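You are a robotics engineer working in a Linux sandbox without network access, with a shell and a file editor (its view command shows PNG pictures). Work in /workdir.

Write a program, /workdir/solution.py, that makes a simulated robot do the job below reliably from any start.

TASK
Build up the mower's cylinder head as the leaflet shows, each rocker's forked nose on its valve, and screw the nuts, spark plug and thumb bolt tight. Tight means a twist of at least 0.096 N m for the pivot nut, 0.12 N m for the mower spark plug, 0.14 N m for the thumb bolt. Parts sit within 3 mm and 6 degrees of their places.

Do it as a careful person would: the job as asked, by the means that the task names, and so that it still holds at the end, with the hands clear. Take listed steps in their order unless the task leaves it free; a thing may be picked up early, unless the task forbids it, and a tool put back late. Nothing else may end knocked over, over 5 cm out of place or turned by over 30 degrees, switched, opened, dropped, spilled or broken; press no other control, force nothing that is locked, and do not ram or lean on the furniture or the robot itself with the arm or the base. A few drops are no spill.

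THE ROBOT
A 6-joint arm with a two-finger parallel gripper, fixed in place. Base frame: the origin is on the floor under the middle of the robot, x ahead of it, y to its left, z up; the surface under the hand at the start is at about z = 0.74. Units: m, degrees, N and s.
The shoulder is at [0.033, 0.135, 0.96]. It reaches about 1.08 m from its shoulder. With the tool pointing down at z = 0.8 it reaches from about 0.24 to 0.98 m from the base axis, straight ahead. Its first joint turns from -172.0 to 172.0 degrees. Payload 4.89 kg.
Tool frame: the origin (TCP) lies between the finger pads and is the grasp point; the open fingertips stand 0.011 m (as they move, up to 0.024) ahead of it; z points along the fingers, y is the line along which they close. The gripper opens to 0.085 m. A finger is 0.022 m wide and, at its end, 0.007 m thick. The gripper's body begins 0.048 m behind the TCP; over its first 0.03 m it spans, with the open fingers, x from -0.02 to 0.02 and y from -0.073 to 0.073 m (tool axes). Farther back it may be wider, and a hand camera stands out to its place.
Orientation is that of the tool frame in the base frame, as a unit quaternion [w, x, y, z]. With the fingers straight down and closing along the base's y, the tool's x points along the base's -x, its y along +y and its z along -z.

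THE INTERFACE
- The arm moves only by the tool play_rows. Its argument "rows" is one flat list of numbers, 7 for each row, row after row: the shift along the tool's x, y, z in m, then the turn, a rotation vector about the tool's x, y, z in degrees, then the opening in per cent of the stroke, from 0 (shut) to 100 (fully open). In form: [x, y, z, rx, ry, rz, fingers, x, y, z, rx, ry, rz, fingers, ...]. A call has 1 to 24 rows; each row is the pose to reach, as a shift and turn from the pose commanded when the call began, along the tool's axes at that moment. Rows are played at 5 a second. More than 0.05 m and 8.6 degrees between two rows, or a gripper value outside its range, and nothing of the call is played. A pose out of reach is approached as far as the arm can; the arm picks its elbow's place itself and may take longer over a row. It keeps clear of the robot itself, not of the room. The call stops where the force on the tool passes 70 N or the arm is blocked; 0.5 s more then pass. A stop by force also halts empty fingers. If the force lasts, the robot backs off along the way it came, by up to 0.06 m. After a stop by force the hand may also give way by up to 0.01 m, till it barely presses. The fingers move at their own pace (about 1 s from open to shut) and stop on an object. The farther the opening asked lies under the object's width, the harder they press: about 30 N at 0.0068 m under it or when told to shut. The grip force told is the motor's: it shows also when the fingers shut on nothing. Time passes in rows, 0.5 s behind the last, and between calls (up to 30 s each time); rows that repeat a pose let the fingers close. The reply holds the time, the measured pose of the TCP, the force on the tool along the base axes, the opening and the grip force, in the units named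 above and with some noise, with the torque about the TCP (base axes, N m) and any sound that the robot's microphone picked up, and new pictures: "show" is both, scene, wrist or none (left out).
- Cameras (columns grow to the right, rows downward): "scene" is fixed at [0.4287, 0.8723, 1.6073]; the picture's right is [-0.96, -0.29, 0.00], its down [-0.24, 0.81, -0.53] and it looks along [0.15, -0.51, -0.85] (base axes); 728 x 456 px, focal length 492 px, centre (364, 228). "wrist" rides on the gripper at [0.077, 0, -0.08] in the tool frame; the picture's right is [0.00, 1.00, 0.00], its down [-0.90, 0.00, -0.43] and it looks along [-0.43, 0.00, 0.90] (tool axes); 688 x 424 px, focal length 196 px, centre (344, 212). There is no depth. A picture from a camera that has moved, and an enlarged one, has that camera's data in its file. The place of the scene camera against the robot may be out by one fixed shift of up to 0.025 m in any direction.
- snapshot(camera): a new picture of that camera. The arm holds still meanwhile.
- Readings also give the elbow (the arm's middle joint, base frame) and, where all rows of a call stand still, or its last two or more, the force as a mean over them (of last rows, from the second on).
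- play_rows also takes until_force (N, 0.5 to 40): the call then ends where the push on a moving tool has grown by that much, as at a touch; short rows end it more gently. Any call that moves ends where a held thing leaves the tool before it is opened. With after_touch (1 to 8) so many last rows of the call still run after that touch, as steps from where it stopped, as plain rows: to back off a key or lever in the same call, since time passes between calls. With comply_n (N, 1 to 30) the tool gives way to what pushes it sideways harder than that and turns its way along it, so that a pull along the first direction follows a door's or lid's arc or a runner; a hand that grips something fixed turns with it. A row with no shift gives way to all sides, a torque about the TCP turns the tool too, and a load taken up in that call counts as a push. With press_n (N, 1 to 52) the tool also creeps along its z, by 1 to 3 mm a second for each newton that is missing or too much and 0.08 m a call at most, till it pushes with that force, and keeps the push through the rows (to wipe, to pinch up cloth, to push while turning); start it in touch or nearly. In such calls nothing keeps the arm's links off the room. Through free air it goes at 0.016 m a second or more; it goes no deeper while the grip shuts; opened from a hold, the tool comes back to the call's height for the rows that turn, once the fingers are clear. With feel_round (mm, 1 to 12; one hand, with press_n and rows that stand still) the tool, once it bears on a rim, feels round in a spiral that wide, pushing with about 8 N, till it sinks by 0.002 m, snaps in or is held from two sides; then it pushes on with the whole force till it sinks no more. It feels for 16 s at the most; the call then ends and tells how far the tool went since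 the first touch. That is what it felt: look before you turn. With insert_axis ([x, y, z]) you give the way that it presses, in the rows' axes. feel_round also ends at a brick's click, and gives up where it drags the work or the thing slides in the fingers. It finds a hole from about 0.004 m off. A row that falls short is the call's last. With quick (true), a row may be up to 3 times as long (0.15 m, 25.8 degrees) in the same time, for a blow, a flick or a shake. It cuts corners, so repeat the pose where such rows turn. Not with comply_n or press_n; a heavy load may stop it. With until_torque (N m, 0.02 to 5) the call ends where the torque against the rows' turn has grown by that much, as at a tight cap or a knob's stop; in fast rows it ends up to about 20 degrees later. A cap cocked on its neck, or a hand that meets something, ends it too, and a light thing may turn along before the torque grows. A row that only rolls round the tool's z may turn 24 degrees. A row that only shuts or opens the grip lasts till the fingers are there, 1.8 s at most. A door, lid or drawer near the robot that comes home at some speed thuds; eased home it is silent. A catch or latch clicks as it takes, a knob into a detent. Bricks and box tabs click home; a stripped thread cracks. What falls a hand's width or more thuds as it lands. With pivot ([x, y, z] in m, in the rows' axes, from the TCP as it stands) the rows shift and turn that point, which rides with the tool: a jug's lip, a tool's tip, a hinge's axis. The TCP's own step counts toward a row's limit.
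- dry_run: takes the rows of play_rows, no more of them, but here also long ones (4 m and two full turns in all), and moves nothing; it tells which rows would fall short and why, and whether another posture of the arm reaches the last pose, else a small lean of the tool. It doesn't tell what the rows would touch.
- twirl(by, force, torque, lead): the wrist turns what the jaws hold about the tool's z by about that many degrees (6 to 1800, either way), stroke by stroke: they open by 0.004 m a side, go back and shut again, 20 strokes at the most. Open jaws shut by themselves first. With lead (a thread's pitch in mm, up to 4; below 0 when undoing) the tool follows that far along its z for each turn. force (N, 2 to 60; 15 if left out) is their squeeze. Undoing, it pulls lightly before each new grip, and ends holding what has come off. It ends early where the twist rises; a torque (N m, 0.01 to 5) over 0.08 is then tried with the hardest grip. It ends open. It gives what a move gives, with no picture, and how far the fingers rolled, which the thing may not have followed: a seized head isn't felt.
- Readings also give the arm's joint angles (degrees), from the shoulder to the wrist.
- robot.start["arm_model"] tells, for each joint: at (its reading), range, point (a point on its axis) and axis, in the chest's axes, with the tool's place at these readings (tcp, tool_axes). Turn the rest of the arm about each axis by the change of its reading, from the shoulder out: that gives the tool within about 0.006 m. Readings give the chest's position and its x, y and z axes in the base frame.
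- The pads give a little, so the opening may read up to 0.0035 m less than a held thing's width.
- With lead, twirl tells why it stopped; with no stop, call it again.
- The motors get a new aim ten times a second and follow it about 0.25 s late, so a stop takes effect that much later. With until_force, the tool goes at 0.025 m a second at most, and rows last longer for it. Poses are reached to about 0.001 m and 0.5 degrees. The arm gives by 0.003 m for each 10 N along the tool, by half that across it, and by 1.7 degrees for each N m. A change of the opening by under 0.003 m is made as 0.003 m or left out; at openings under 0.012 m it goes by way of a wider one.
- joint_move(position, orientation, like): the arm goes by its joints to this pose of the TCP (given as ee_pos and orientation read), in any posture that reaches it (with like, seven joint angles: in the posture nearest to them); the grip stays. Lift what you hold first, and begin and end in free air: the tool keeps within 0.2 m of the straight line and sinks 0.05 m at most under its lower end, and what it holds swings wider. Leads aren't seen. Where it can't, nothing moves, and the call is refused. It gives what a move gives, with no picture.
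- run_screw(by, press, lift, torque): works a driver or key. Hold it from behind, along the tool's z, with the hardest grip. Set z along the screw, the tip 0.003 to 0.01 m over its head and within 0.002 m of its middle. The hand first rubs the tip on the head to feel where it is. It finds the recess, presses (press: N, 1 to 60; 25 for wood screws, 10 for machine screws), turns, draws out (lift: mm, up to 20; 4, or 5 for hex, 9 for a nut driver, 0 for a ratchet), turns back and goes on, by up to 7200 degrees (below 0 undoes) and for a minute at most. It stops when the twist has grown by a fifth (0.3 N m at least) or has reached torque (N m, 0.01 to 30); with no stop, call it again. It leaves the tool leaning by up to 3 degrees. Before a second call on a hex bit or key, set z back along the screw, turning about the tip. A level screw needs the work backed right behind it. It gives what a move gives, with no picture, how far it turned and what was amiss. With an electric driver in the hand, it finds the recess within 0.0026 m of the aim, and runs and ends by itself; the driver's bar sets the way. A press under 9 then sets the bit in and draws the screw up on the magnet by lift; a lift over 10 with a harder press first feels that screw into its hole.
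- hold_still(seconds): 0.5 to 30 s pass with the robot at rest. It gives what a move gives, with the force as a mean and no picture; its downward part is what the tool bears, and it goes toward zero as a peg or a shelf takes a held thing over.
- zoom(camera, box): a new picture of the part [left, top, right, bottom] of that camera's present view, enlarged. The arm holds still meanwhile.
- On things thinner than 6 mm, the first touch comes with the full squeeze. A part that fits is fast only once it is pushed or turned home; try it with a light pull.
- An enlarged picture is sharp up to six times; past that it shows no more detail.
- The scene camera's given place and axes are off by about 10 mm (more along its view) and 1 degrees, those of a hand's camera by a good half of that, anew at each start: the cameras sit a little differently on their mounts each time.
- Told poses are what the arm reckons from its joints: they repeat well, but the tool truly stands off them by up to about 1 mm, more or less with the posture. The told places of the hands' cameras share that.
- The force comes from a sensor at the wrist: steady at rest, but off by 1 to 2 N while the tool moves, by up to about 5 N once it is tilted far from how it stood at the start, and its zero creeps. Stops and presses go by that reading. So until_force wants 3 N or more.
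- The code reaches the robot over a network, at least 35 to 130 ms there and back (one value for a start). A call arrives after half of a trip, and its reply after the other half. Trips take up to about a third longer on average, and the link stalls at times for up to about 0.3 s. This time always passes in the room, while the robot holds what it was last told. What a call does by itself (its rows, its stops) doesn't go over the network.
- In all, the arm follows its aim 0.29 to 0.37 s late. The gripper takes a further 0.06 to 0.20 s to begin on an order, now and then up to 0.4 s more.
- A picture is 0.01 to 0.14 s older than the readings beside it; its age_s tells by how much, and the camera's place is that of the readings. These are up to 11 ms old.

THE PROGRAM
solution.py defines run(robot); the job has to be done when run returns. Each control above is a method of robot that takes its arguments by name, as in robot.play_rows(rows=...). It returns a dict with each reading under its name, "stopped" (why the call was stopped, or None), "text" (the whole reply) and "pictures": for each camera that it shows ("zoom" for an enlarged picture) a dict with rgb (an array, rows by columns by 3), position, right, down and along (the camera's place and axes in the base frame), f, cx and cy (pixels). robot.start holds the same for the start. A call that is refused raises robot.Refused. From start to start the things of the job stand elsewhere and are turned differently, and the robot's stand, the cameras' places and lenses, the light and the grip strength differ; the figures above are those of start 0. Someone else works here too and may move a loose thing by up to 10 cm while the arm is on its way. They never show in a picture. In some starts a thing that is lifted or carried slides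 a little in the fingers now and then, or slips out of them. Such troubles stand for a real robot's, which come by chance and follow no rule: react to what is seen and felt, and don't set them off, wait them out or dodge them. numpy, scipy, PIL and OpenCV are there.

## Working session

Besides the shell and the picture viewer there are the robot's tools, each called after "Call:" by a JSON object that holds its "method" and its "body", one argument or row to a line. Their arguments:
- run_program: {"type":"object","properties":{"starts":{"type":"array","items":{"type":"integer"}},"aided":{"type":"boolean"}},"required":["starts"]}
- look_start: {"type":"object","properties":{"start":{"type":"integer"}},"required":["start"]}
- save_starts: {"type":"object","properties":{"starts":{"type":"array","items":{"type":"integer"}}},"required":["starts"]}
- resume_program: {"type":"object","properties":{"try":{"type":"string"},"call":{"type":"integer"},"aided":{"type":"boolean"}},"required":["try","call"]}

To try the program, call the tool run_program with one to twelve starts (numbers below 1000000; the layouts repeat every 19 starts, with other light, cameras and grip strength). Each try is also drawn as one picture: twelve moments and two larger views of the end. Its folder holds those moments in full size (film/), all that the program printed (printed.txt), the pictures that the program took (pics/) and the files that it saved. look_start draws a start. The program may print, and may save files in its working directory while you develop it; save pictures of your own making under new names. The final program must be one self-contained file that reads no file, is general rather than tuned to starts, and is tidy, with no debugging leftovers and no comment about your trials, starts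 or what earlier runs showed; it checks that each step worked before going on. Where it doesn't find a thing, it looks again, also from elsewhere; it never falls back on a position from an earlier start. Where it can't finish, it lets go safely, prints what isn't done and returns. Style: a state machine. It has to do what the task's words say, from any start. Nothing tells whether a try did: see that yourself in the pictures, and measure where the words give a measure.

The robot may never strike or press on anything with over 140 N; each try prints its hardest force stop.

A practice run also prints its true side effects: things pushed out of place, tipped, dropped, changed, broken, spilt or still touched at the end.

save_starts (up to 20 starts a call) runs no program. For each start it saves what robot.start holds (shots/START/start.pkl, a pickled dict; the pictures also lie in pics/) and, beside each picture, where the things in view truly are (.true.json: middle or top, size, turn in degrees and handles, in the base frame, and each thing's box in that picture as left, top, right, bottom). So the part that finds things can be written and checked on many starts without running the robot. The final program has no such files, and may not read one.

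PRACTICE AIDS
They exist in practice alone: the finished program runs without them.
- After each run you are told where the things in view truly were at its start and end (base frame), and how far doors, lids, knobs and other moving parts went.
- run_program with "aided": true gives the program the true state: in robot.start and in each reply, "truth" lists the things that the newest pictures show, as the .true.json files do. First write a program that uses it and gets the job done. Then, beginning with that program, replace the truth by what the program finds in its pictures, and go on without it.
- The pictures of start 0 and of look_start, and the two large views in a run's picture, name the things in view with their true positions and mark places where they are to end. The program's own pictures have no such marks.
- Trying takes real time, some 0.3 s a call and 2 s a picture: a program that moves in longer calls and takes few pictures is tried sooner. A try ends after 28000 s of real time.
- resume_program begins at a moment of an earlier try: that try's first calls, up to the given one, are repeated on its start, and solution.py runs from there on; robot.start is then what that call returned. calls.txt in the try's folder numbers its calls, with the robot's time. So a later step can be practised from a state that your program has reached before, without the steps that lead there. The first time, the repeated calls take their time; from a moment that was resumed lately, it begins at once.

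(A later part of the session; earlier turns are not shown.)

```bash
cd /workdir && cat src/i_job.py
```

```text
# ---------------------------------------------------------------- the job, as a state machine

SURE, LIKELY = 0.46, 0.36
TOUCH = 6.0
PATIENCE = 60


def least_score(kind):
    """The share of its edges that a part must show where it is expected; a bright, thin rod shows few."""
    return LIKELY - 0.1 * (kind is ROD)


def between_pads(T, grasp):
    """A part's pose in the tool frame, once the pads have centred it and set it square."""
    closing = T[:3, :3] @ grasp.tool[:3, 1]
    pinch = apply(T @ grasp.tool, (0, 0, fingertip(grasp.width) - 4))
    return at(*(pinch * (1, 0, 1))) @ tipping(closing, Y) @ at(*-pinch) @ T


def levelled(kind, score, T, views):
    """A fitted pose, made level where it nearly is; a round part also gets its x axis level."""
    if kind.is_round:
        T = T @ turn('z', heading(T[2, :2]) + 90 if angle(T[:3, 2], UP) % 180 > 10 else -heading(T[:3, 0]))
    axis = T[:3, 2] * np.sign(T[2, 2])
    if not kind.is_round and angle(axis, UP) < 7:
        middle = at(*apply(T, kind.shape.middle))
        flat = middle @ tipping(axis, UP) @ inverse(middle) @ T
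        flat_score, flat = fit(kind.shape, flat, views, (2, 2, 2, 0.002, 0.002, 3), 1.0)
        if flat_score > score - 0.04:
            return flat
    return T


class Job:
    """Each state is a method that returns the next one."""

    def __init__(self, robot):
        self.robot, self.cell = robot, Cell(robot)
        self.arm = self.cell.arm
        self.steps = list(STEPS)
        self.effort, self.surveys, self.false_leads = 0, 0, []
        self.bench_found = self.tight = self.was_moved = self.head_seen = self.rod_sighted = False
        self.part = self.plan = self.first_views = self.first_things = self.stations = self.height = None

    @property
    def kind(self):
        return self.steps[0][0]

    @property
    def seat(self):
        return self.cell.head.pose @ self.steps[0][1]

    def run(self):
        state = self.find_bench
        while state is not None:
            self.effort += 1
            state = state if self.effort < PATIENCE else self.finish
            try:
                state = state()
            except (Trouble, ValueError, self.robot.Refused) as trouble:
                print(f'{state.__name__}: {trouble}')
                note_trouble(trouble)
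                state = None if state == self.finish else self.recover
        for kind, _ in self.steps:
            print(f'not done: {kind.name}')

    # ---- the bench

    def board_guesses(self):
        """Rough poses of the board in the base frame: from the fixed camera, then from the hand's."""
        arm, picture = self.arm, self.robot.snapshot(camera='scene')['pictures']['scene']
        yield guess_board(View(picture, camera_pose(picture)))[1]
        start = arm.frame @ arm.aim
        for swing in (0, 40, -40, 80, -80):
            spot = apply(turn('z', swing), (*(480 * unit(start[:2, 3])), BOARD_HEIGHT + 440))
            self.cell.travel(inverse(arm.frame) @ placed(pointing(heading(spot), 10), spot))
            picture, pose = arm.picture()
            hand = (hand_shape(round(arm.width))[0], arm.frame @ arm.pose, 3)
            score, T = guess_board(View(picture, arm.frame @ pose, [hand]))
            if score > 1.4:
                yield T

    def seek_head(self, view, span):
        head = self.cell.head
        guesses = [head.pose @ turn('z', yaw) for yaw in np.linspace(-1, 1, 2 * int(span / 20) + 3) * span / 9]
        return search(HEAD, guesses, [view], span, (10, 10, 10, 1.5, 1.5, 3), 2)

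    def find_bench(self):
        """Find the head, and learn from it how the hand's camera truly sits."""
        cell, arm = self.cell, self.arm
        for guess in self.board_guesses():
            arm.shift_frame(inverse(arm.frame) @ guess)
            cell.board.pose, cell.head.pose = np.eye(4), HEAD_ON_BOARD
            score, T = self.seek_head(cell.look(apply(HEAD_ON_BOARD, (20, 0, 85)), 170, 400, without=cell.head), 70)
            if score > SURE:
                break
        else:
            raise Trouble('the cylinder head is not to be seen')
        cell.head.pose = placed(turn('z', heading(T[:3, 0])), (*T[:2, 3], 0))
        cell.board.pose = cell.head.pose @ inverse(HEAD_ON_BOARD)
        views, heads = [], []
        for liked in ((90, -10), (0, -20), (90, 40), (180, -20), (-90, 5)):
            view = cell.look(apply(cell.head.pose, (20, 0, 85)), 105, 225, without=cell.head, liked=pointing(*liked))
            score, T = self.seek_head(view, 28)
            if score > SURE:
                views.append(view)
                heads.append(T)
        miss, error, T = calibrate(views, heads, cell.head.pose) if len(views) > 3 else (np.inf, None, None)
        note('calibration', miss, len(views), error is not None and to_vector(error), view=views[-1], items=[(HEAD, heads[-1])])
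        if miss > 0.6:
            raise Trouble('the views of the head disagree')
        arm.camera_error, cell.head.pose = arm.camera_error @ error, T
        cell.board.pose = placed(turn('z', heading(T[:3, 0])), (*T[:2, 3], 0)) @ inverse(HEAD_ON_BOARD)
        cell.loose = [Thing(kind.shape, cell.board.pose @ T, kind, is_stored=True) for kind, T in STORED]
        self.bench_found = True
        return self.survey

    def bench_views(self, stagger):
        """Pictures that cover the bench, and the stations they were taken from."""
        cell, views, stations = self.cell, [], []
        for k, x in enumerate((-440, -150, 150, 440) if stagger else (-330, -110, 110, 330)):
            for y in (-90, 100)[::1 if k % 2 else -1]:
                point = apply(cell.board.pose, (x + stagger, y, 0))
                targets = point + np.array([(dx, dy, 8) for dx in (-90, -45, 0, 45, 90) for dy in (-45, 0, 45)])
                targets = targets[cell.head.distances(targets) > 0]
                views.append(cell.look(point, 170, 310, targets=targets, liked=pointing(90 + 2 * stagger, 15)))
                stations.append((self.arm.aim, point))
        return views, stations

    def survey(self):
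        """Look the whole bench over for the parts that are still wanted: as at first, then from other places."""
        cell = self.cell
        self.arm.grip(FULL_OPENING)
        cell.loose = [t for t in cell.loose if t.is_stored or t.kind is COVER]
        stagger, earlier = (0, 35, 0, -35)[self.surveys % 4], None
        self.surveys += 1
        if self.first_views and not stagger:
            views, earlier = [], self.first_views
            for T, point in self.stations:
                cell.travel(T)
                views.append(cell.view(point, 170))
        else:
            views, stations = self.bench_views(stagger)
            if not self.first_views:
                self.first_views, self.stations, self.surveys = views, stations, 0
        cell.board.pose = fit(BOARD, cell.board.pose, views, (3, 3, 0.02, 0.002, 0.002, 1), 4)[1]
        cell.loose = [t for t in cell.loose if t.is_stored]
        note('survey', view=views)
        self.look_in_store()
        sets = [views]
        if self.first_things:
            sets.insert(0, [])
            for _ in range(3):
                sets[0].append(cell.look(apply(cell.head.pose, (15, 0, 90)), 100, 250, sets[0], cell.head))
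            note('head survey', view=sets[0])
        surveys = [Survey([v.without(COVER.shape) for v in some], cell.board, cell.head) for some in sets]
        for kind in (COVER, GASKET, BOLT, ROCKER, PLUG, NUT):
            self.pick_out(kind, surveys)
        self.first_things = self.first_things or [copy.copy(t) for t in cell.loose]
        self.pick_out_rods(views, earlier)
        return self.choose

    def missing(self, kind):
        return sum(k is kind for k, _ in self.steps) - sum(t.kind is kind for t in self.cell.loose)

    def doubt(self, thing):
        """What speaks against a find where a closer look has found nothing before."""
        return 0.1 * sum(kind is thing.kind and norm(thing.middle - point) < 20 for kind, point in self.false_leads)

    def look_in_store(self):
        """See whether a missing part has dropped back into its holder."""
        cell = self.cell
        for kind, T in STORED:
            part = Thing(kind.shape, cell.board.pose @ T, kind, is_stored=True)
            if self.missing(kind) > 0 and all(norm(t.middle - part.middle) > 12 for t in cell.loose):
                score, T = self.make_out(part, self.close_views(part, 16))
                note('in store', kind.name, score, apply(T, kind.shape.middle) - part.middle)
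                if score > SURE and norm(apply(T, kind.shape.middle) - part.middle) < 8:
                    cell.loose.append(part)

    def pick_out(self, kind, surveys):
        """Add the likeliest parts of a kind to the loose things."""
        cell, wanted, found = self.cell, self.missing(kind), []
        taken = cell.things()[2:] + [Thing(NEIGHBOURS, cell.board.pose)]
        taken = [t for t in taken if t.kind is not GASKET or t in cell.loose]
        for thorough in (False, True):
            if sum(entry[0] > 0.54 for entry in found) >= wanted:
                break
            for score, T, views in itertools.chain(*(s.finds(kind, taken, thorough) for s in surveys)):
                thing = Thing(kind.shape, T, kind)
                score -= self.doubt(thing)
                if score > LIKELY and (len(views) == 1 or cell.has_room(thing, 7)):
                    found.append((score - 0.1 * (len(views) == 1), thing, views))
                    found = [a for a in found if not any(b[0] > a[0] and norm(a[1].middle - b[1].middle) < 12 for b in found)]
                if sum(entry[0] > 0.66 for entry in found) >= wanted:
                    break
        for score, thing, views in sorted(found, key=lambda entry: -entry[0])[:wanted]:
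            if len(views) == 1 or angle(*[v.eye - thing.middle for v in views]) < 15:
                views = views + [cell.look(thing.middle, kind.shape.radius + 35, 260, views)]
                score, thing.pose = recognise(kind, apply(thing.pose, kind.anchor), views, 16)
            note('surveyed', kind.name, score, thing.middle, angle(thing.pose[:3, 2], UP))
            cell.loose.append(thing)

    def pick_out_rods(self, views, earlier):
        """Add the rods that lie about to the loose things."""
        cell = self.cell
        fixed = [cell.head] + [Thing(shape, cell.board.pose) for shape in (FIXTURES, BOARD_EDGES, NEIGHBOURS)]
        for _ in range(self.missing(ROD)):
            known = cell.things()[2:] + (self.first_things if earlier else fixed)
            rods = RodSearch(views, earlier or [None] * len(views), cell.board, known, cell.obstacles())
            found = [(promise, Thing(ROD.shape, T, ROD)) for promise, T in rods.finds()]
            promise, rod = max(((promise - 2 * self.doubt(rod), rod) for promise, rod in found), key=lambda entry: entry[0], default=(0, None))
            if promise > 0.4:
                note('surveyed rod', promise, rod.middle, angle(rod.pose[:3, 2], UP))
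                cell.loose.append(rod)

    # ---- taking a part

    def choose(self):
        """Take the next step's part: the one of its kind that stands nearest to the head."""
        if not self.steps:
            return self.finish
        parts = [t for t in self.cell.loose if t.kind is self.kind]
        self.part = min(parts, key=lambda t: norm(t.middle - self.seat[:3, 3]), default=None)
        return self.locate if parts else self.check

    def close_views(self, thing, margin):
        """Two views of a thing from different sides."""
        cell, shape, views = self.cell, thing.shape, []
        targets = apply(thing.pose, shape.points[::1 + len(shape.points) // 40])
        if self.arm.opening < 60:
            self.arm.grip(FULL_OPENING)
        for _ in range(2):
            views.append(cell.look(thing.middle, shape.radius + margin, 150 + 1.2 * shape.radius, views, thing, targets))
        return views

    def make_out(self, part, views):
        """The score and the pose of a part that is near where it was last seen."""
        kind = part.kind
        if kind is ROD:
            is_standing = part.pose[2, 2] > 0.98
            return standing_rod(part.pose, views) if is_standing else lying_rod(part.pose, views, self.cell.obstacles(part))
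        if part.is_stored:
            best = fit(kind.shape, part.pose, views, (0.3, 0.3, 0.5, 0.5, 0.5, 3), 2.5)
            if best[0] > SURE + 0.1:
                return best
        best = search(kind.shape, [part.pose], views, 6, (2, 2, 2, 4, 4, 4))
        for span, thorough, enough in ((14, False, 1.0), (32, False, 0.5), (14, True, 0.5)):
            if best[0] < enough:
                other = recognise(kind, apply(part.pose, kind.anchor), views, span, thorough)
                best = other if other[0] > best[0] + 0.01 else best
        return best[0] * (kind is not GASKET or is_green(best[1], views)), best[1]

    def locate(self):
        """Find the part's pose from near by."""
        part, kind = self.part, self.kind
        views = self.close_views(part, 16)
        score, T = self.make_out(part, views)
        note('located', kind.name, score, apply(T, kind.shape.middle), angle(T[:3, 2], UP), view=views, items=[(kind.shape, T)])
        is_placed = self.height_over_seat(T) is not None or part.is_stored and norm(apply(T, kind.shape.middle) - part.middle) < 8
        if score < (least_score(kind) if kind is ROD else SURE) or not (is_placed or self.cell.has_room(Thing(kind.shape, T, kind), 5, part)):
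            self.cell.loose.remove(part)
            self.false_leads.append((kind, part.middle))
            raise Trouble(f'the {kind.name} is not where it was')
        part.pose = levelled(kind, score, T, views)
        note_truth(self, kind, part.pose)
        if self.height_over_seat(part.pose) is not None:
            self.cell.loose.remove(part)
            return self.check
        self.plan = Planner(self.cell, part, self.seat).plan(self.was_moved)
        return self.pick

    def pick(self):
        """Come down over the part, close on it and lift it."""
        cell, arm, part, kind, grasp = self.cell, self.arm, self.part, self.kind, self.plan.grasp
        tool = self.plan.askew @ grasp.tool
        note('plan', self.plan.is_direct, 'opening', self.plan.opening, 'up in tool', (part.pose @ tool)[2, :3], 'penalty', grasp.penalty, 'askew', to_vector(self.plan.askew)[3:])
        cell.tried.append(part.pose @ tool)
        arm.grip(self.plan.opening)
        cell.travel(at(z=45) @ part.pose @ tool)
        view = cell.view(part.middle, kind.shape.radius + 6, part)
        if kind is ROD and part.pose[2, 2] > 0.98:
            score, T = standing_rod(part.pose, [view])
        else:
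            score, T = fit(kind.shape, part.pose, [view], (0.1, 0.1, 0.02, 0.02, 0.02, 0.3) if kind is ROD else (0.7, 0.7, 0.1, 0.02, 0.02, 0.3), 1.5)
        note('last look', score, to_vector(inverse(part.pose) @ T), view=view, items=[(kind.shape, T)])
        if score < least_score(kind):
            return self.locate
        part.pose, goal = T, T @ tool
        arm.line(at(z=min(30, kind.shape.high[2] / 4 + 14)) @ goal, until_force=TOUCH + 4)
        arm.settle(at(z=arm.aim[2, 3] - goal[2, 3]) @ goal)
        arm.line(at(z=goal[2, 3] - arm.aim[2, 3]) @ arm.aim, 4, until_force=TOUCH)
        short = arm.pose[2, 3] - goal[2, 3]
        if short > 2.5:
            raise Trouble(f'the fingers met something {short:.0f} mm too early')
        arm.grip(grasp.width - 9)
        note('gripped', arm.width, grasp.width, 'short', short)
        if abs(arm.width - grasp.width) > max(1.2, grasp.width / 6.5):
            raise Trouble(f'the fingers did not close on the {kind.name}')
        cell.loose.remove(part)
        held = inverse(arm.pose) @ part.pose @ self.plan.askew
        cell.held = Thing(kind.shape, between_pads(held, grasp), kind)
        start = arm.aim
        if not arm.line(at(z=12) @ start, 4, until_force=25) and self.is_holding():
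            arm.line(start, 4, until_force=TOUCH)
            self.let_go()
            raise Trouble(f'the {kind.name} did not come up freely')
        arm.line(at(z=45) @ start)
        self.head_seen = self.rod_sighted = False
        self.measure_hold()
        return self.insert if self.plan.is_direct else self.set_down

    def is_holding(self):
        self.arm.grip(self.arm.opening)
        return self.arm.width > self.arm.opening + 1.5 and self.arm.width > 2

    def measure_hold(self):
        """See how the part sits in the fingers; it can only have slid and turned along the pads."""
        arm, held = self.arm, self.cell.held
        if not self.is_holding():
            raise Trouble(f'the {held.kind.name} slipped out')
        views = [self.cell.view(apply(arm.pose, held.middle), 1.1 * held.shape.radius + 6).seen_from(arm.pose)]
        if held.kind is ROD:
            T = slid_rod(held.pose, views)
            note('hold', evidence(ROD_END, rod_ends(T)[0], views), T[:3, 3] - held.pose[:3, 3], view=views, items=[(held.shape, T)])
            held.pose = T
            note_truth(self, held.kind, arm.pose @ T)
            return
        score, T = fit(held.shape, held.pose, views, (0.3, 0.3, 0.3, 0.6, 0.7, 0.6), 1.0)
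        pinch = at(z=fingertip(arm.width) - 4)
        slides = [pinch @ turn('y', pitch) @ inverse(pinch) @ held.pose for pitch in range(-40, 41, 4)]
        slid_score, slid = search(held.shape, slides, views, 9, (2, 0.3, 2, 1.5, 4, 1.5), 5, (0.02, 1000, 0.002))
        note('hold', score, to_vector(T @ inverse(held.pose))[3:], apply(T, held.shape.middle) - held.middle, slid_score, to_vector(slid @ inverse(held.pose))[3:], apply(slid, held.shape.middle) - held.middle, view=views, items=[(held.shape, T)])
        if slid_score > score + 0.08:
            score, T = slid_score, slid
        if score < LIKELY:
            raise Trouble(f'the {held.kind.name} is not to be made out in the fingers')
        held.pose = T
        note_truth(self, held.kind, arm.pose @ T)

    def set_down(self):
        """Put the part on a free spot of the board, as near to upright as the hand can turn it."""
        cell, arm, held = self.cell, self.arm, self.cell.held
        part = Thing(held.shape, arm.pose @ held.pose, held.kind)
        planner = Planner(cell, part, self.seat)
        goal = planner.putting_down(inverse(held.pose), arm.width)
        cell.travel(at(z=40) @ goal)
        if not arm.line(at(z=10) @ goal, until_force=TOUCH + 4) and not self.is_holding():
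            raise Trouble(f'the {held.kind.name} slipped out')
        arm.line(at(z=-2) @ goal, 3, until_force=TOUCH - 2)
        part.pose = planner.settled(arm.pose @ held.pose)
        note('set down', arm.pose[2, 3] - goal[2, 3], 'up in tool', goal[2, :3], 'up in part', part.pose[2, :3])
        self.let_go()
        cell.loose.append(part)
        self.part, self.was_moved = part, True
        return self.locate

    def let_go(self):
        arm = self.arm
        arm.grip(max(14.0, arm.width + RELEASE_GAP))
        self.cell.held = None
        arm.line(at(z=12) @ arm.aim, 6)
        self.rise(45)

    def rise(self, way):
        """Go up, as far as the arm reaches."""
        self.arm.line(self.cell.raised(self.arm.aim, self.cell.lowest(self.arm.aim) + way))

    # ---- putting it in

    def measure_head(self):
        """The head's pose as it shows from where the hand stands; None where too little of it does."""
        cell, held = self.cell, self.cell.held
        view = cell.view(apply(cell.head.pose, (20, 0, 90)), 95, cell.head)
        view.screens.append((held.shape, self.arm.pose @ held.pose, 0.8))
        score, T = fit(HEAD, cell.head.pose, [view], (1, 1, 0.3, 0.05, 0.05, 0.3), 2.5)
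        note('head', score, to_vector(inverse(cell.head.pose) @ T), view=view, items=[(HEAD, T)])
        return T if score > SURE else None

    def find_head(self):
        """Look at the head from higher up, in case it has been moved."""
        cell, head = self.cell, self.cell.head
        for distance, span in ((400, 110), (280, 12)):
            view = cell.look(apply(head.pose, (20, 0, 85)), 100 + span, distance, without=head)
            if cell.held is not None:
                view.screens.append((cell.held.shape, self.arm.pose @ cell.held.pose, 0.8))
            score, T = fit(HEAD, head.pose, [view], (1, 1, 0.3, 0.05, 0.05, 0.3), 2.5)
            if score < SURE:
                score, T = self.seek_head(view, span)
                if score < SURE:
                    raise Trouble('the cylinder head is not to be seen')
                T = placed(turn('z', heading(T[:3, 0])), (*T[:2, 3], head.pose[2, 3]))
                head.pose = fit(HEAD, T, [view], (3, 3, 0.01, 0.01, 0.01, 1), 4)[1]
            note('find head', score, head.pose[:3, 3], view=view, items=[(HEAD, head.pose)])
        self.head_seen = True
        return self.insert

    def sight_rod(self):
        """See against the bare board where the held rod points."""
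        cell, arm, held = self.cell, self.arm, self.cell.held
        part, views = Thing(held.shape, arm.pose @ held.pose, ROD), []
        offset = arm.aim[:3, 3] - apply(arm.aim, rod_ends(held.pose)[1][:3, 3])
        for spot in Planner(cell, part, self.seat).spots:
            goal = placed(arm.aim, spot + 25 * UP + offset)
            if len(views) < 3 and cell.clearance(goal, arm.opening, cell.obstacles(), held) >= FAR:
                cell.travel(goal)
                views.append(cell.view(apply(arm.pose, held.middle), 60).seen_from(arm.pose))
        if views:
            T = swung_rod(held.pose, views)
            note('sighted', to_vector(T @ inverse(held.pose))[3:], view=views, items=[(held.shape, T)])
            held.pose = T
        self.rod_sighted = True
        return self.insert

    def is_axial(self):
        """Whether the part is held so that the wrist can turn it about its own axis."""
        held = self.cell.held
        off_axis = norm(apply(held.pose, (0, 0, held.kind.thread.grip))[:2])
        return self.plan.grasp.is_axial and abs(held.pose[2, 2]) > np.cos(np.radians(5)) and off_axis < 2

    def seating_pose(self, seat, S):
        """The pose of the tool that puts the held part on a seat."""
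        held = self.cell.held
        T = seat @ S @ inverse(held.pose)
        if held.kind.thread and self.is_axial():
            end = apply(held.pose @ inverse(S), (0, 0, held.shape.low[2]))
            R = placed(tipping(T[:3, 2], -UP) @ T, 0)
            return placed(R, apply(T, end) - apply(R, end))
        return T

    def insert(self):
        """Hold the part over its seat, line it up by sight and lower it until it rests."""
        cell, arm, kind = self.cell, self.arm, self.kind
        ride = kind.thread.ride if kind.thread else 0.0
        part = Thing(kind.shape, arm.pose @ cell.held.pose, kind)
        _, S = Planner(cell, part, self.seat).seating(inverse(cell.held.pose), arm.width)
        if S is None or kind is NUT and not self.is_axial():
            return self.set_down
        hover = kind.entry + 6
        cell.travel(at(z=max(hover, STUD_TOP_Z + 12 - self.steps[0][1][2, 3] - kind.shape.low[2])) @ self.seating_pose(self.seat, S))
        for offset in ((0, 0), (0, 0), (1, 0), (-1, 0), (0, 0.7), (0, -0.7), (2, 0), (-2, 0)):
            self.measure_hold()
            head = self.measure_head()
            if head is None and not self.head_seen:
                return self.find_head
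            seat = (cell.head.pose if head is None else head) @ self.steps[0][1]
            if kind is NUT and not self.is_axial():
                return self.set_down
            goal = self.seating_pose(seat, S)
            goal = at(*(turn('z', heading(goal[:3, 1]) - 90)[:2, :2] @ offset * kind.play)) @ goal
            arm.line(at(z=hover) @ goal, until_force=TOUCH + 4)
            arm.settle(at(z=hover) @ goal)
            arm.line(at(z=ride - hover - 3) @ arm.aim, 3, until_force=TOUCH)
            note('lowered', arm.pose[2, 3] - goal[2, 3], 'ride', ride, arm.pose[:2, 3] - goal[:2, 3], arm.force)
            self.measure_hold()
            e = inverse(seat) @ arm.pose @ cell.held.pose @ inverse(S)
            height = e[2, 3]
            note('  now at', e[:3, 3], angle(e[:3, 2], UP))
            if height < kind.caught and angle(e[:3, 2], UP) < (3 if kind in (GASKET, COVER) else 7):
                break
            arm.line(at(z=hover + goal[2, 3] - arm.aim[2, 3]) @ arm.aim, 10)
            if kind is ROD and not self.rod_sighted:
                return self.sight_rod
        else:
            raise Trouble(f'the {kind.name} does not go in')
        self.height, self.tight = min(height, ride + 1), False
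        if kind.thread and self.is_axial():
            return self.screw
        self.let_go()
        return self.check

    def screw(self):
        """Turn the part down its thread until the twist is reached."""
        cell, arm, kind = self.cell, self.arm, self.kind
        thread, width = kind.thread, kind.pinches[0].width

        def gripping(yaw):
            return placed(pointing(yaw), self.seat[:3, 3] + (self.height + thread.grip + fingertip(width)) * UP)

        if cell.held is None:
            arm.grip(width + 14)
            yaws = [yaw for yaw in range(0, 360, 15) if arm.joints(at(z=45) @ gripping(yaw)) is not None]
            if not yaws:
                raise Trouble(f'the {kind.name} is out of reach')
            goal = gripping(min(yaws, key=lambda yaw: abs(arm.joints(at(z=45) @ gripping(yaw))[5])))
            cell.travel(at(z=45) @ goal)
            arm.settle(at(z=20) @ goal)
            arm.line(at(z=-20) @ arm.aim, 4, until_force=TOUCH)
            if arm.pose[2, 3] - goal[2, 3] > 2.5:
                raise Trouble(f'the fingers met something over the {kind.name}')
        cell.held = None
        for _ in range(4):
            self.tight, turned = arm.twirl(thread)
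            if self.tight:
                break
            self.height = max(0.0, self.height - thread.lead * turned / 360)
            arm.settle(gripping(heading(-arm.pose[:3, 0])))
        arm.grip(width + 12)
        arm.line(at(z=12) @ arm.aim, 6)
        self.rise(45)
        return self.check

    def height_over_seat(self, T):
        """How high a part stands on the present step's seat; None where it is not on it."""
        kind = self.kind
        for S in kind.turns:
            e = inverse(self.seat) @ T @ inverse(S)
            is_turned = len(kind.turns) < 10 and abs(heading(e[:3, 0])) > 4
            is_upright = angle(e[:3, 2], UP) < (2 if kind in (GASKET, COVER) else 6)
            highest = kind.thread.ride + 3 if kind.thread else 1.6
            if is_upright and not is_turned and norm(e[:2, 3]) < 2.2 and -2.5 < e[2, 3] < highest:
                return e[2, 3]
        return None

    def check(self):
        """See from two sides that the part sits where it should."""
        cell, kind = self.cell, self.kind
        part = Thing(kind.shape, self.seat, kind)
        views = self.close_views(part, 14)
        head = fit(HEAD, cell.head.pose, [v.without(HEAD) for v in views], (1, 1, 0.5, 0.05, 0.05, 0.3), 2.0)[1]
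        expected = head @ self.steps[0][1]
        if kind.thread:
            guesses = [at(z=z) @ expected @ S for z in np.arange(0, 10, 2.25) for S in spins(7.5, 60)]
            score, T = search(kind.shape, guesses, views, 2, (1, 1, 1.5, 1, 1, 5))
        elif kind is ROD:
            score, T = standing_rod(expected, views)
        else:
            score, T = fit(kind.shape, expected, views, (1, 1, 1, 1.5, 1.5, 3), 2.5)
        score *= kind is not GASKET or is_green(T, views)
        height = self.height_over_seat(cell.head.pose @ inverse(head) @ T) if score > LIKELY + 0.06 * (kind is not ROD) else None
        note_truth(self, kind, T)
        note('check', kind.name, score, to_vector(inverse(head @ self.steps[0][1]) @ T), height, view=views, items=[(kind.shape, T)])
        if height is None and self.part is None and score < SURE:
            return self.survey
        if height is None:
            part.pose = T if score > LIKELY else part.pose
            cell.loose.append(part)
            self.part = part
            return self.locate
        if kind.thread and not (self.tight and height < 1.6):
            self.height = height
            self.effort += 6
            return self.screw
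        print(f'done: {kind.name}')
        cell.seated.append(self.steps.pop(0))
        self.effort, self.surveys, self.tight, self.was_moved, self.false_leads, cell.tried = 0, 0, False, False, [], []
        return self.choose

    # ---- when something has gone wrong, and at the end

    def recover(self):
        """Get clear, then put down what is held or look the bench over again."""
        cell = self.cell
        if not self.bench_found:
            return self.find_bench
        if cell.held is not None and self.is_holding():
            self.rise(max(10, STUD_TOP_Z + 15 - cell.lowest(self.arm.aim)) if norm(self.arm.aim[:2, 3] - self.seat[:2, 3]) < 90 else 10)
            return self.set_down
        over_seat = cell.held is not None and norm(self.arm.aim[:2, 3] - self.seat[:2, 3]) < 90
        self.let_go()
        self.part = None
        return self.check if over_seat else self.survey

    def finish(self):
        """Leave the hand empty and clear of the work."""
        cell, arm = self.cell, self.arm
        if cell.held is not None and self.is_holding():
            try:
                self.recover()()
            except Trouble:
                arm.line(at(z=-cell.lowest(arm.aim) + TABLE_Z) @ arm.aim, 4, until_force=TOUCH)
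        if arm.opening < 60:
            self.let_go()
        arm.line(cell.raised(arm.aim, 260))
        return None


def run(robot):
    Job(robot).run()
```

```bash
cd /workdir && cat src/f_arm.py src/g_cell.py dev/debug.py
```

```text
# ---------------------------------------------------------------- the arm's controls

class Trouble(Exception):
    """A step did not go as planned."""


def between(start, goal, shift=40.0, degrees=7.5):
    """Poses on the straight way to a goal, the start left out."""
    v = to_vector(inverse(start) @ goal)
    n = int(np.ceil(max(norm(v[:3]) / shift, norm(v[3:]) / degrees, 1)))
    return [start @ from_vector(v * k / n) for k in range(1, n + 1)]


class Arm:
    """Moves, grips and pictures, with all poses in the working frame."""

    def __init__(self, robot):
        self.robot, self.kinematics = robot, Kinematics(robot.start)
        self.frame, self.camera_error, self.opening = np.eye(4), np.eye(4), FULL_OPENING
        self.read(robot.start)
        self.aim = self.pose
        self.lens = robot.start['pictures']['wrist']
        self.told_mounts = [inverse(self.pose) @ camera_pose(self.lens)]

    def read(self, reply):
        w, x, y, z = reply['orientation']
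        T = at(*(1000 * np.array(reply['ee_pos'])))
        T[:3, :3] = Rotation.from_quat([x, y, z, w]).as_matrix()
        self.pose, self.width = inverse(self.frame) @ T, 1000 * reply['width']
        self.force = np.array(reply['force']) @ self.frame[:3, :3]
        return reply

    def shift_frame(self, T):
        """Make T the origin of the working frame."""
        self.frame, self.pose, self.aim = self.frame @ T, inverse(T) @ self.pose, inverse(T) @ self.aim

    @property
    def told_mount(self):
        """The camera's pose on the tool as the robot tells it, with the rounding evened out."""
        first = self.told_mounts[0]
        return first @ from_vector(np.mean([to_vector(inverse(first) @ T) for T in self.told_mounts], 0))

    @property
    def mount(self):
        return self.told_mounts[0] @ self.camera_error

    def joints(self, T, margin=3.0):
        return self.kinematics.joints(self.frame @ T, margin)

    def frames(self, q):
        return [inverse(self.frame) @ T for T in self.kinematics.frames(q)]

    def play(self, poses, **options):
        """Go through the poses; False where the call was stopped on the way."""
        for k in range(0, len(poses), 20):
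            part = poses[k:k + 20]
            rows = [np.r_[to_vector(inverse(self.aim) @ T) / [1e3, 1e3, 1e3, 1, 1, 1], self.opening / FULL_OPENING * 100]
                    for T in part]
            reply = self.read(self.robot.play_rows(rows=np.concatenate(rows).tolist(), **options))
            note_reply(reply)
            if reply['stopped'] or 'out of reach' in reply['text']:
                self.aim = self.pose
                return False
            self.aim = part[-1]
        return True

    def line(self, goal, shift=40.0, **options):
        return self.play(between(self.aim, goal, shift) + [goal], **options)

    def settle(self, goal):
        """Come to a pose as exactly as the arm can, by aiming off by what it missed."""
        self.line(goal)
        for _ in range(3):
            miss = (goal[:3, 3] - self.pose[:3, 3]) * (1, 1, 0)
            if norm(miss) < 0.3:
                break
            self.line(at(*(0.7 * miss)) @ self.aim)

    def grip(self, opening):
        self.opening = float(np.clip(opening, 0, FULL_OPENING))
        self.play([self.aim])

    def twirl(self, thread):
        """Turn a screw down stroke by stroke: whether its twist was reached, and how far it was turned."""
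        reply = self.read(self.robot.twirl(by=1800, force=15, torque=thread.torque, lead=thread.lead))
        self.aim, self.opening = self.pose, self.width
        note('twirl', {k: v for k, v in reply.items() if k in ('stopped', 'fingers rolled', 'strokes', 'heard', 'time')})
        return 'torque asked' in (reply['stopped'] or ''), reply.get('fingers rolled', 0.0)

    def picture(self, point=None, zoom=1.0):
        """A picture of the hand's camera, enlarged about a point, and the camera's pose."""
        size, centre = np.array(self.lens['rgb'].shape[1::-1]), np.array([self.lens['cx'], self.lens['cy']])
        if zoom <= 1:
            picture = self.robot.snapshot(camera='wrist')['pictures']['wrist']
        else:
            p, half = apply(inverse(self.pose @ self.mount), point), size / zoom / 2
            middle = np.clip(centre + self.lens['f'] * p[:2] / max(p[2], 1), half, size - half)
            picture = self.robot.zoom(camera='wrist', box=np.r_[middle - half, middle + half].tolist())['pictures']['zoom']
        told = inverse(self.frame) @ camera_pose(picture)
        pose = told @ inverse(self.told_mount)
        if norm(pose[:3, 3] - self.pose[:3, 3]) < 1.0:
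            self.told_mounts.append(inverse(self.pose) @ told)
        self.pose = pose
        return picture, told @ self.camera_error


# ---------------------------------------------------------------- moving and looking among known things

class Thing:
    def __init__(self, shape, pose, kind=None, is_stored=False):
        self.shape, self.pose, self.kind, self.is_stored = shape, pose, kind, is_stored

    @property
    def middle(self):
        return apply(self.pose, self.shape.middle)

    def distances(self, points, paddings=0.0):
        """The distance to each of the padded points, told up to FAR."""
        local, out = apply(inverse(self.pose), points), np.full(len(points), np.inf)
        near = np.maximum(self.shape.low - local, local - self.shape.high).max(1) < paddings + FAR
        out[near] = self.shape.distance(local[near])
        return np.minimum(out - paddings, FAR)

    def clearance(self, points, paddings=0.0):
        return self.distances(points, paddings).min()


FAR = 12.0
CRUISING_Z = 70.0
GAZE = unit(np.array([-0.31, 0.0, 0.95]))
LEANS = [(0, 0), (-15, 0), (15, 0), (-30, 0), (40, 0), (0, 20), (0, -20), (-10, 35), (-10, -35)]


def pointing(yaw, lean=0.0, side=0.0):
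    """The hand pointing down; a lean above zero lifts the camera."""
    return turn('z', yaw) @ DOWNWARD @ turn('y', lean) @ turn('x', side)


class Cell:
    """The arm together with what is known to stand around it."""

    def __init__(self, robot):
        self.arm = Arm(robot)
        self.board, self.head = Thing(BOARD, np.eye(4)), Thing(HEAD, HEAD_ON_BOARD)
        self.loose, self.seated, self.tried = [], [], []
        self.held = None

    def things(self, without=None):
        seated = [Thing(kind.shape, self.head.pose @ seat, kind) for kind, seat in self.seated]
        return [t for t in [self.board, self.head] + self.loose + seated if t is not without]

    def obstacles(self, without=None):
        room = [Thing(TABLE, self.board.pose), Thing(NEIGHBOURS, self.board.pose), Thing(STAND, inverse(self.arm.frame))]
        return room + self.things(without)

    def has_room(self, thing, slack, without=None):
        """Whether a thing could lie so, reaching no farther than some slack into any other."""
        others, is_hollow = self.obstacles(without), thing.kind in (GASKET, COVER)
        edges = room_at(apply(thing.pose, thing.shape.points), others).min()
        return edges > -slack and (is_hollow or room_at(thing.middle[None], others)[0] > 5 - slack)

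    def body(self, T, opening, margin):
        """Padded points on the hand and the wrist; None where the pose is not within reach by a margin."""
        q = self.arm.joints(T, margin)
        if q is None:
            return None
        elbow, wrist1, wrist2, _ = self.arm.frames(q)
        _, points, paddings = hand_shape(round(opening))
        forearm = np.linspace(elbow[:3, 3], wrist1[:3, 3], 10)
        if norm(apply(T, [(85, 0, -95), (0, 0, -90), (0, 0, -20)])[:, None] - forearm).min() < 86 + 3 * margin:
            return None
        links = [*forearm[4:], apply(wrist1, (0, 134, 0)), wrist2[:3, 3], apply(T, (0, 0, -185))]
        return np.vstack([apply(T, points), links]), np.r_[paddings, [60.0] * 8, 48.0]

    def clearance(self, T, opening, obstacles, load=None, margin=3.0):
        """How near the hand, and a load in it, come to the obstacles."""
        body = self.body(T, opening, margin)
        if body is None:
            return -np.inf
        points, paddings = body
        if load is not None:
            points = np.vstack([points, apply(T @ load.pose, load.shape.points)])
            paddings = np.r_[paddings, np.zeros(len(load.shape.points))]
        least = FAR
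        for thing in obstacles:
            least = min(least, thing.clearance(points, paddings))
            if least < -3:
                break
        return least

    def lowest(self, T):
        """The height of the lowest point of the hand and of what it holds."""
        z = apply(T, hand_shape(round(self.arm.opening))[1])[:, 2].min()
        return z if self.held is None else min(z, apply(T @ self.held.pose, self.held.shape.corners)[:, 2].min())

    def raised(self, T, height):
        """T lifted so that nothing hangs below a height, and drawn in where that is out of reach."""
        lifted = at(z=max(0.0, height - self.lowest(T))) @ T
        outward = unit(((self.arm.frame @ T)[:3, 3] * (1, 1, 0)) @ self.arm.frame[:3, :3])
        options = [at(*(-way * outward)) @ lifted for way in (0, 15, 30, 60, 90, -30, -60)]
        return next((option for option in options if self.arm.joints(option) is not None), T)

    def swing(self, start, goal):
        """Poses on the way through joint space, the start left out."""
        q0, q1 = self.arm.joints(start, 0), self.arm.joints(goal, 0)
        if q0 is None or q1 is None:
            return between(start, goal)
        for n in itertools.count(max(1, int(np.abs(q1 - q0).max() / 8))):
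            poses = [start] + [self.arm.frames(q0 + (q1 - q0) * k / n)[3] for k in range(1, n)] + [goal]
            if all(len(between(a, b, 46, 8.2)) == 1 for a, b in zip(poses, poses[1:])):
                return poses[1:]

    def ways(self, goal):
        """Ever higher ways to a pose: each as it comes, and with the hand upright while it swings round."""
        for height in CRUISING_Z + np.array([0, 40, 80, 120, 170, 230, 300]):
            up, over = self.raised(self.arm.aim, height), self.raised(goal, height)
            upright = [self.raised(placed(tipping(T[:3, 2], -UP) @ T, T[:3, 3]), height) for T in (up, over)]
            for stops in ([up, over], [up, *upright, over]):
                way = [T for a, b in zip(stops, stops[1:]) for T in self.swing(a, b)]
                if min(self.lowest(T) for T in way) > CRUISING_Z - 15:
                    yield between(self.arm.aim, up) + way + between(over, goal)

    def travel(self, goal):
        """Go to a pose over everything that stands in the way."""
        arm, obstacles = self.arm, self.obstacles()

        def room(T):
            return self.clearance(T, arm.opening, obstacles, self.held, 0)

        def is_clear(T, spare):
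            return room(T) >= min(spare, *(least - 1 + 0.005 * spare * norm(T[:3, 3] - end[:3, 3]) for end, least in ends))

        ends = [(T, max(-4.0, room(T))) for T in (arm.aim, goal)]
        for spare, options in ((FAR - 2, {}), (2.0, {'until_force': 12})):
            for way in self.ways(goal):
                if all(is_clear(T, spare) for a, b in zip([arm.aim] + way, way) for T in between(a, b, 16, 5)):
                    if not arm.play(way + [goal] * 2, **options):
                        raise Trouble('the arm was stopped on its way')
                    return
        raise Trouble('no free way for the arm')

    def view(self, point=None, radius=np.inf, without=None):
        """A picture from where the hand stands, enlarged to a ball about a point."""
        arm = self.arm
        zoom = 1.0 if point is None else min(6.0, 1.05 * norm(point - (arm.pose @ arm.mount)[:3, 3]) / radius)
        picture, pose = arm.picture(point, zoom)
        screens = [(hand_shape(round(arm.width))[0], arm.pose, 0.8)]
        screens += [(t.shape, t.pose, 0.3) for t in self.things(without)]
        return View(picture, pose, screens)

    def viewpoint(self, point, targets, distance, earlier, without, liked):
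        """A hand pose that shows the target points well, from another side than the earlier views."""
        arm, options = self.arm, []
        now, screens, obstacles = arm.joints(arm.aim, 0), self.things(without), self.obstacles()
        for yaw, (lean, side), scale in itertools.product(range(0, 360, 30), LEANS, (1, 1.35)):
            R = pointing(yaw, lean, side)
            eye = point - scale * distance * R[:3, :3] @ GAZE
            T = placed(R, eye - (R @ arm.mount)[:3, 3])
            q = arm.joints(T)
            if q is not None:
                apart = min([angle(eye - point, v.eye - point) for v in earlier], default=90)
                cost = max(0, 36 - apart) / 8 + abs(side) / 50 + 4 * (scale - 1)
                if liked is not None:
                    cost += norm(to_vector(inverse(liked) @ R)[3:]) / 25
                else:
                    cost += abs(angle(eye - point, UP) - 27) / 25 + (0 if now is None else np.abs(q - now).max() / 120)
                options.append((cost, T, eye))
        best = (np.inf, None)
        for cost, T, eye in sorted(options, key=lambda option: option[0]):
            if cost < best[0]:
                hidden = np.any([t.shape.hides(apply(inverse(t.pose), targets), apply(inverse(t.pose), eye))
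                                 for t in screens], axis=0)
                cost += 6 * hidden.mean()
                if cost < best[0] and self.clearance(T, arm.opening, obstacles, self.held) >= FAR - 1:
                    best = cost, T
        if best[1] is None:
            raise Trouble('no place to look from')
        return best[1]

    def look(self, point, radius, distance, earlier=(), without=None, targets=None, liked=None):
        """Go to a good place and take a picture of a ball about a point."""
        targets = point[None] if targets is None else targets
        self.travel(self.viewpoint(point, targets, distance, earlier, without, liked))
        return self.view(point, radius, without)


# ---- development only
import pickle, time
np.set_printoptions(precision=2,suppress=True,linewidth=200)
DROPS={} if "__MOCK__" in globals() else {"else":.45,"cover":.8}
LOG=[]; TEXT=[]
import builtins
def print(*a,**k):
    if '__MOCK__' in globals(): return builtins.print(*a,**k)
    s=' '.join(str(x) for x in a); TEXT.append(s)
    if s.startswith('not done') and sum(t.startswith('not done') for t in TEXT)<2: builtins.print(s)
def note(*a,view=None,items=()):
    print('  .',*[round(float(x),2) if isinstance(x,(float,np.floating)) else x for x in a],*([f'#{len(LOG)}'] if view is not None else []),flush=True)
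    if view is not None:
        for v in view if isinstance(view,list) else [view]:
            LOG.append(dict(tag=' '.join(str(x) for x in a[:2])[:22],jpg=cv2.imencode('.png',v.rgb)[1] if '__MOCK__' in globals() else int(v.rgb.sum(dtype=np.int64)),f=v.f,centre=v.centre,C=v.pose,
                screens=[(shape_name(s),T,m) for s,T,m in v.screens],items=[(shape_name(s),T) for s,T in items]))
def shape_name(s):
    for k in('GASKET','ROD','ROCKER','NUT','PLUG','COVER','BOLT'):
        if globals()[k].shape is s: return k+'.shape'
    if s is HEAD: return 'HEAD'
    if s is BOARD: return 'BOARD'
    return f'hand_shape({round(2*np.abs(s.pieces[0].corners[:,1]).min())})[0]'
USUAL={"joints allow a turn about the tool's z of",'stopped','text','time','ee_pos','orientation','force','mean force','wrist_torque','width','grip_force','joint angles','elbow','chest position','chest axes','pictures','truth'}
def note_reply(r):
    odd={k:v for k,v in r.items() if k not in USUAL and 'stopped in row' not in k}
    if odd or r['stopped'] and 'touch' not in r['stopped'] and 'grown' not in r['stopped']: print('  ! t',r['time'],r['stopped'],odd)
def note_trouble(e):
    import traceback
    if isinstance(e,ValueError): print(traceback.format_exc())
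TRUTH={}
NAMES={'gasket':'gasket','push rod':'push rod','rocker':'rocker','nut':'nut','spark plug':'plug','cover':'valve cover','thumb bolt':'bolt'}
def note_truth(job,kind,T):
    tr=[t for t in TRUTH.get('last',[]) if NAMES[kind.name] in t['name']]
    if tr:
        F=job.arm.frame; mid=apply(T,kind.shape.middle); t=min(tr,key=lambda t:norm(apply(inverse(F),1000*np.array(t['centre']))-mid))
        note('    truth - mine',(apply(inverse(F),1000*np.array(t['centre']))-mid).round(1),'tilt',t['tilt'],round(angle(T[:3,2],UP)),'yaw',round(wrap(t['yaw']-heading((F@T)[:3,0]))))
class Spy:
    def __init__(s,r): s.r=r
    def __getattr__(s,n):
        f=getattr(s.r,n)
        if n not in('zoom','snapshot'): return f
        def g(**k):
            r=f(**k); TRUTH['last']=r.get('truth') or []; return r
        return g
def run(robot):
    job=Job(Spy(robot))
    for name in('find_bench','survey','choose','locate','pick','set_down','insert','find_head','sight_rod','screw','check','recover','finish'):
        def wrap_state(f,name=name):
            def g():
                if name in('choose','recover','finish','survey'): print(f'[{name}]',job.steps[0][0].name if job.steps else '',flush=True)
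                return f()
            g.__name__=name; return g
        setattr(job,name,wrap_state(getattr(job,name)))
    if DROPS:
        rng=np.random.default_rng(int(robot.start['pictures']['scene']['rgb'].sum())); arm=job.arm; play=arm.play; seen=set()
        def play2(poses,**o):
            n=len(job.steps)
            if job.cell.held is not None and len(poses)>6 and not o and n not in seen:
                seen.add(n)
                if rng.random()<DROPS.get(job.kind.name,DROPS['else']):
                    k=int(rng.integers(1,len(poses)-2)); play(poses[:max(k-2,1)]); arm.opening=min(85,arm.width+16); play(poses[max(k-2,1):k+2])
                    print('  DROPPED',job.kind.name,apply(inverse(job.cell.head.pose)@arm.pose,job.cell.held.middle).round()); raise Trouble('test drop')
            return play(poses,**o)
        arm.play=play2
    try: job.run()
    finally:
        if '__MOCK__' not in globals(): pickle.dump(LOG,open('log.pkl','wb')); open('notes.txt','w').write('\n'.join(TEXT)+'\n')
    return job
```

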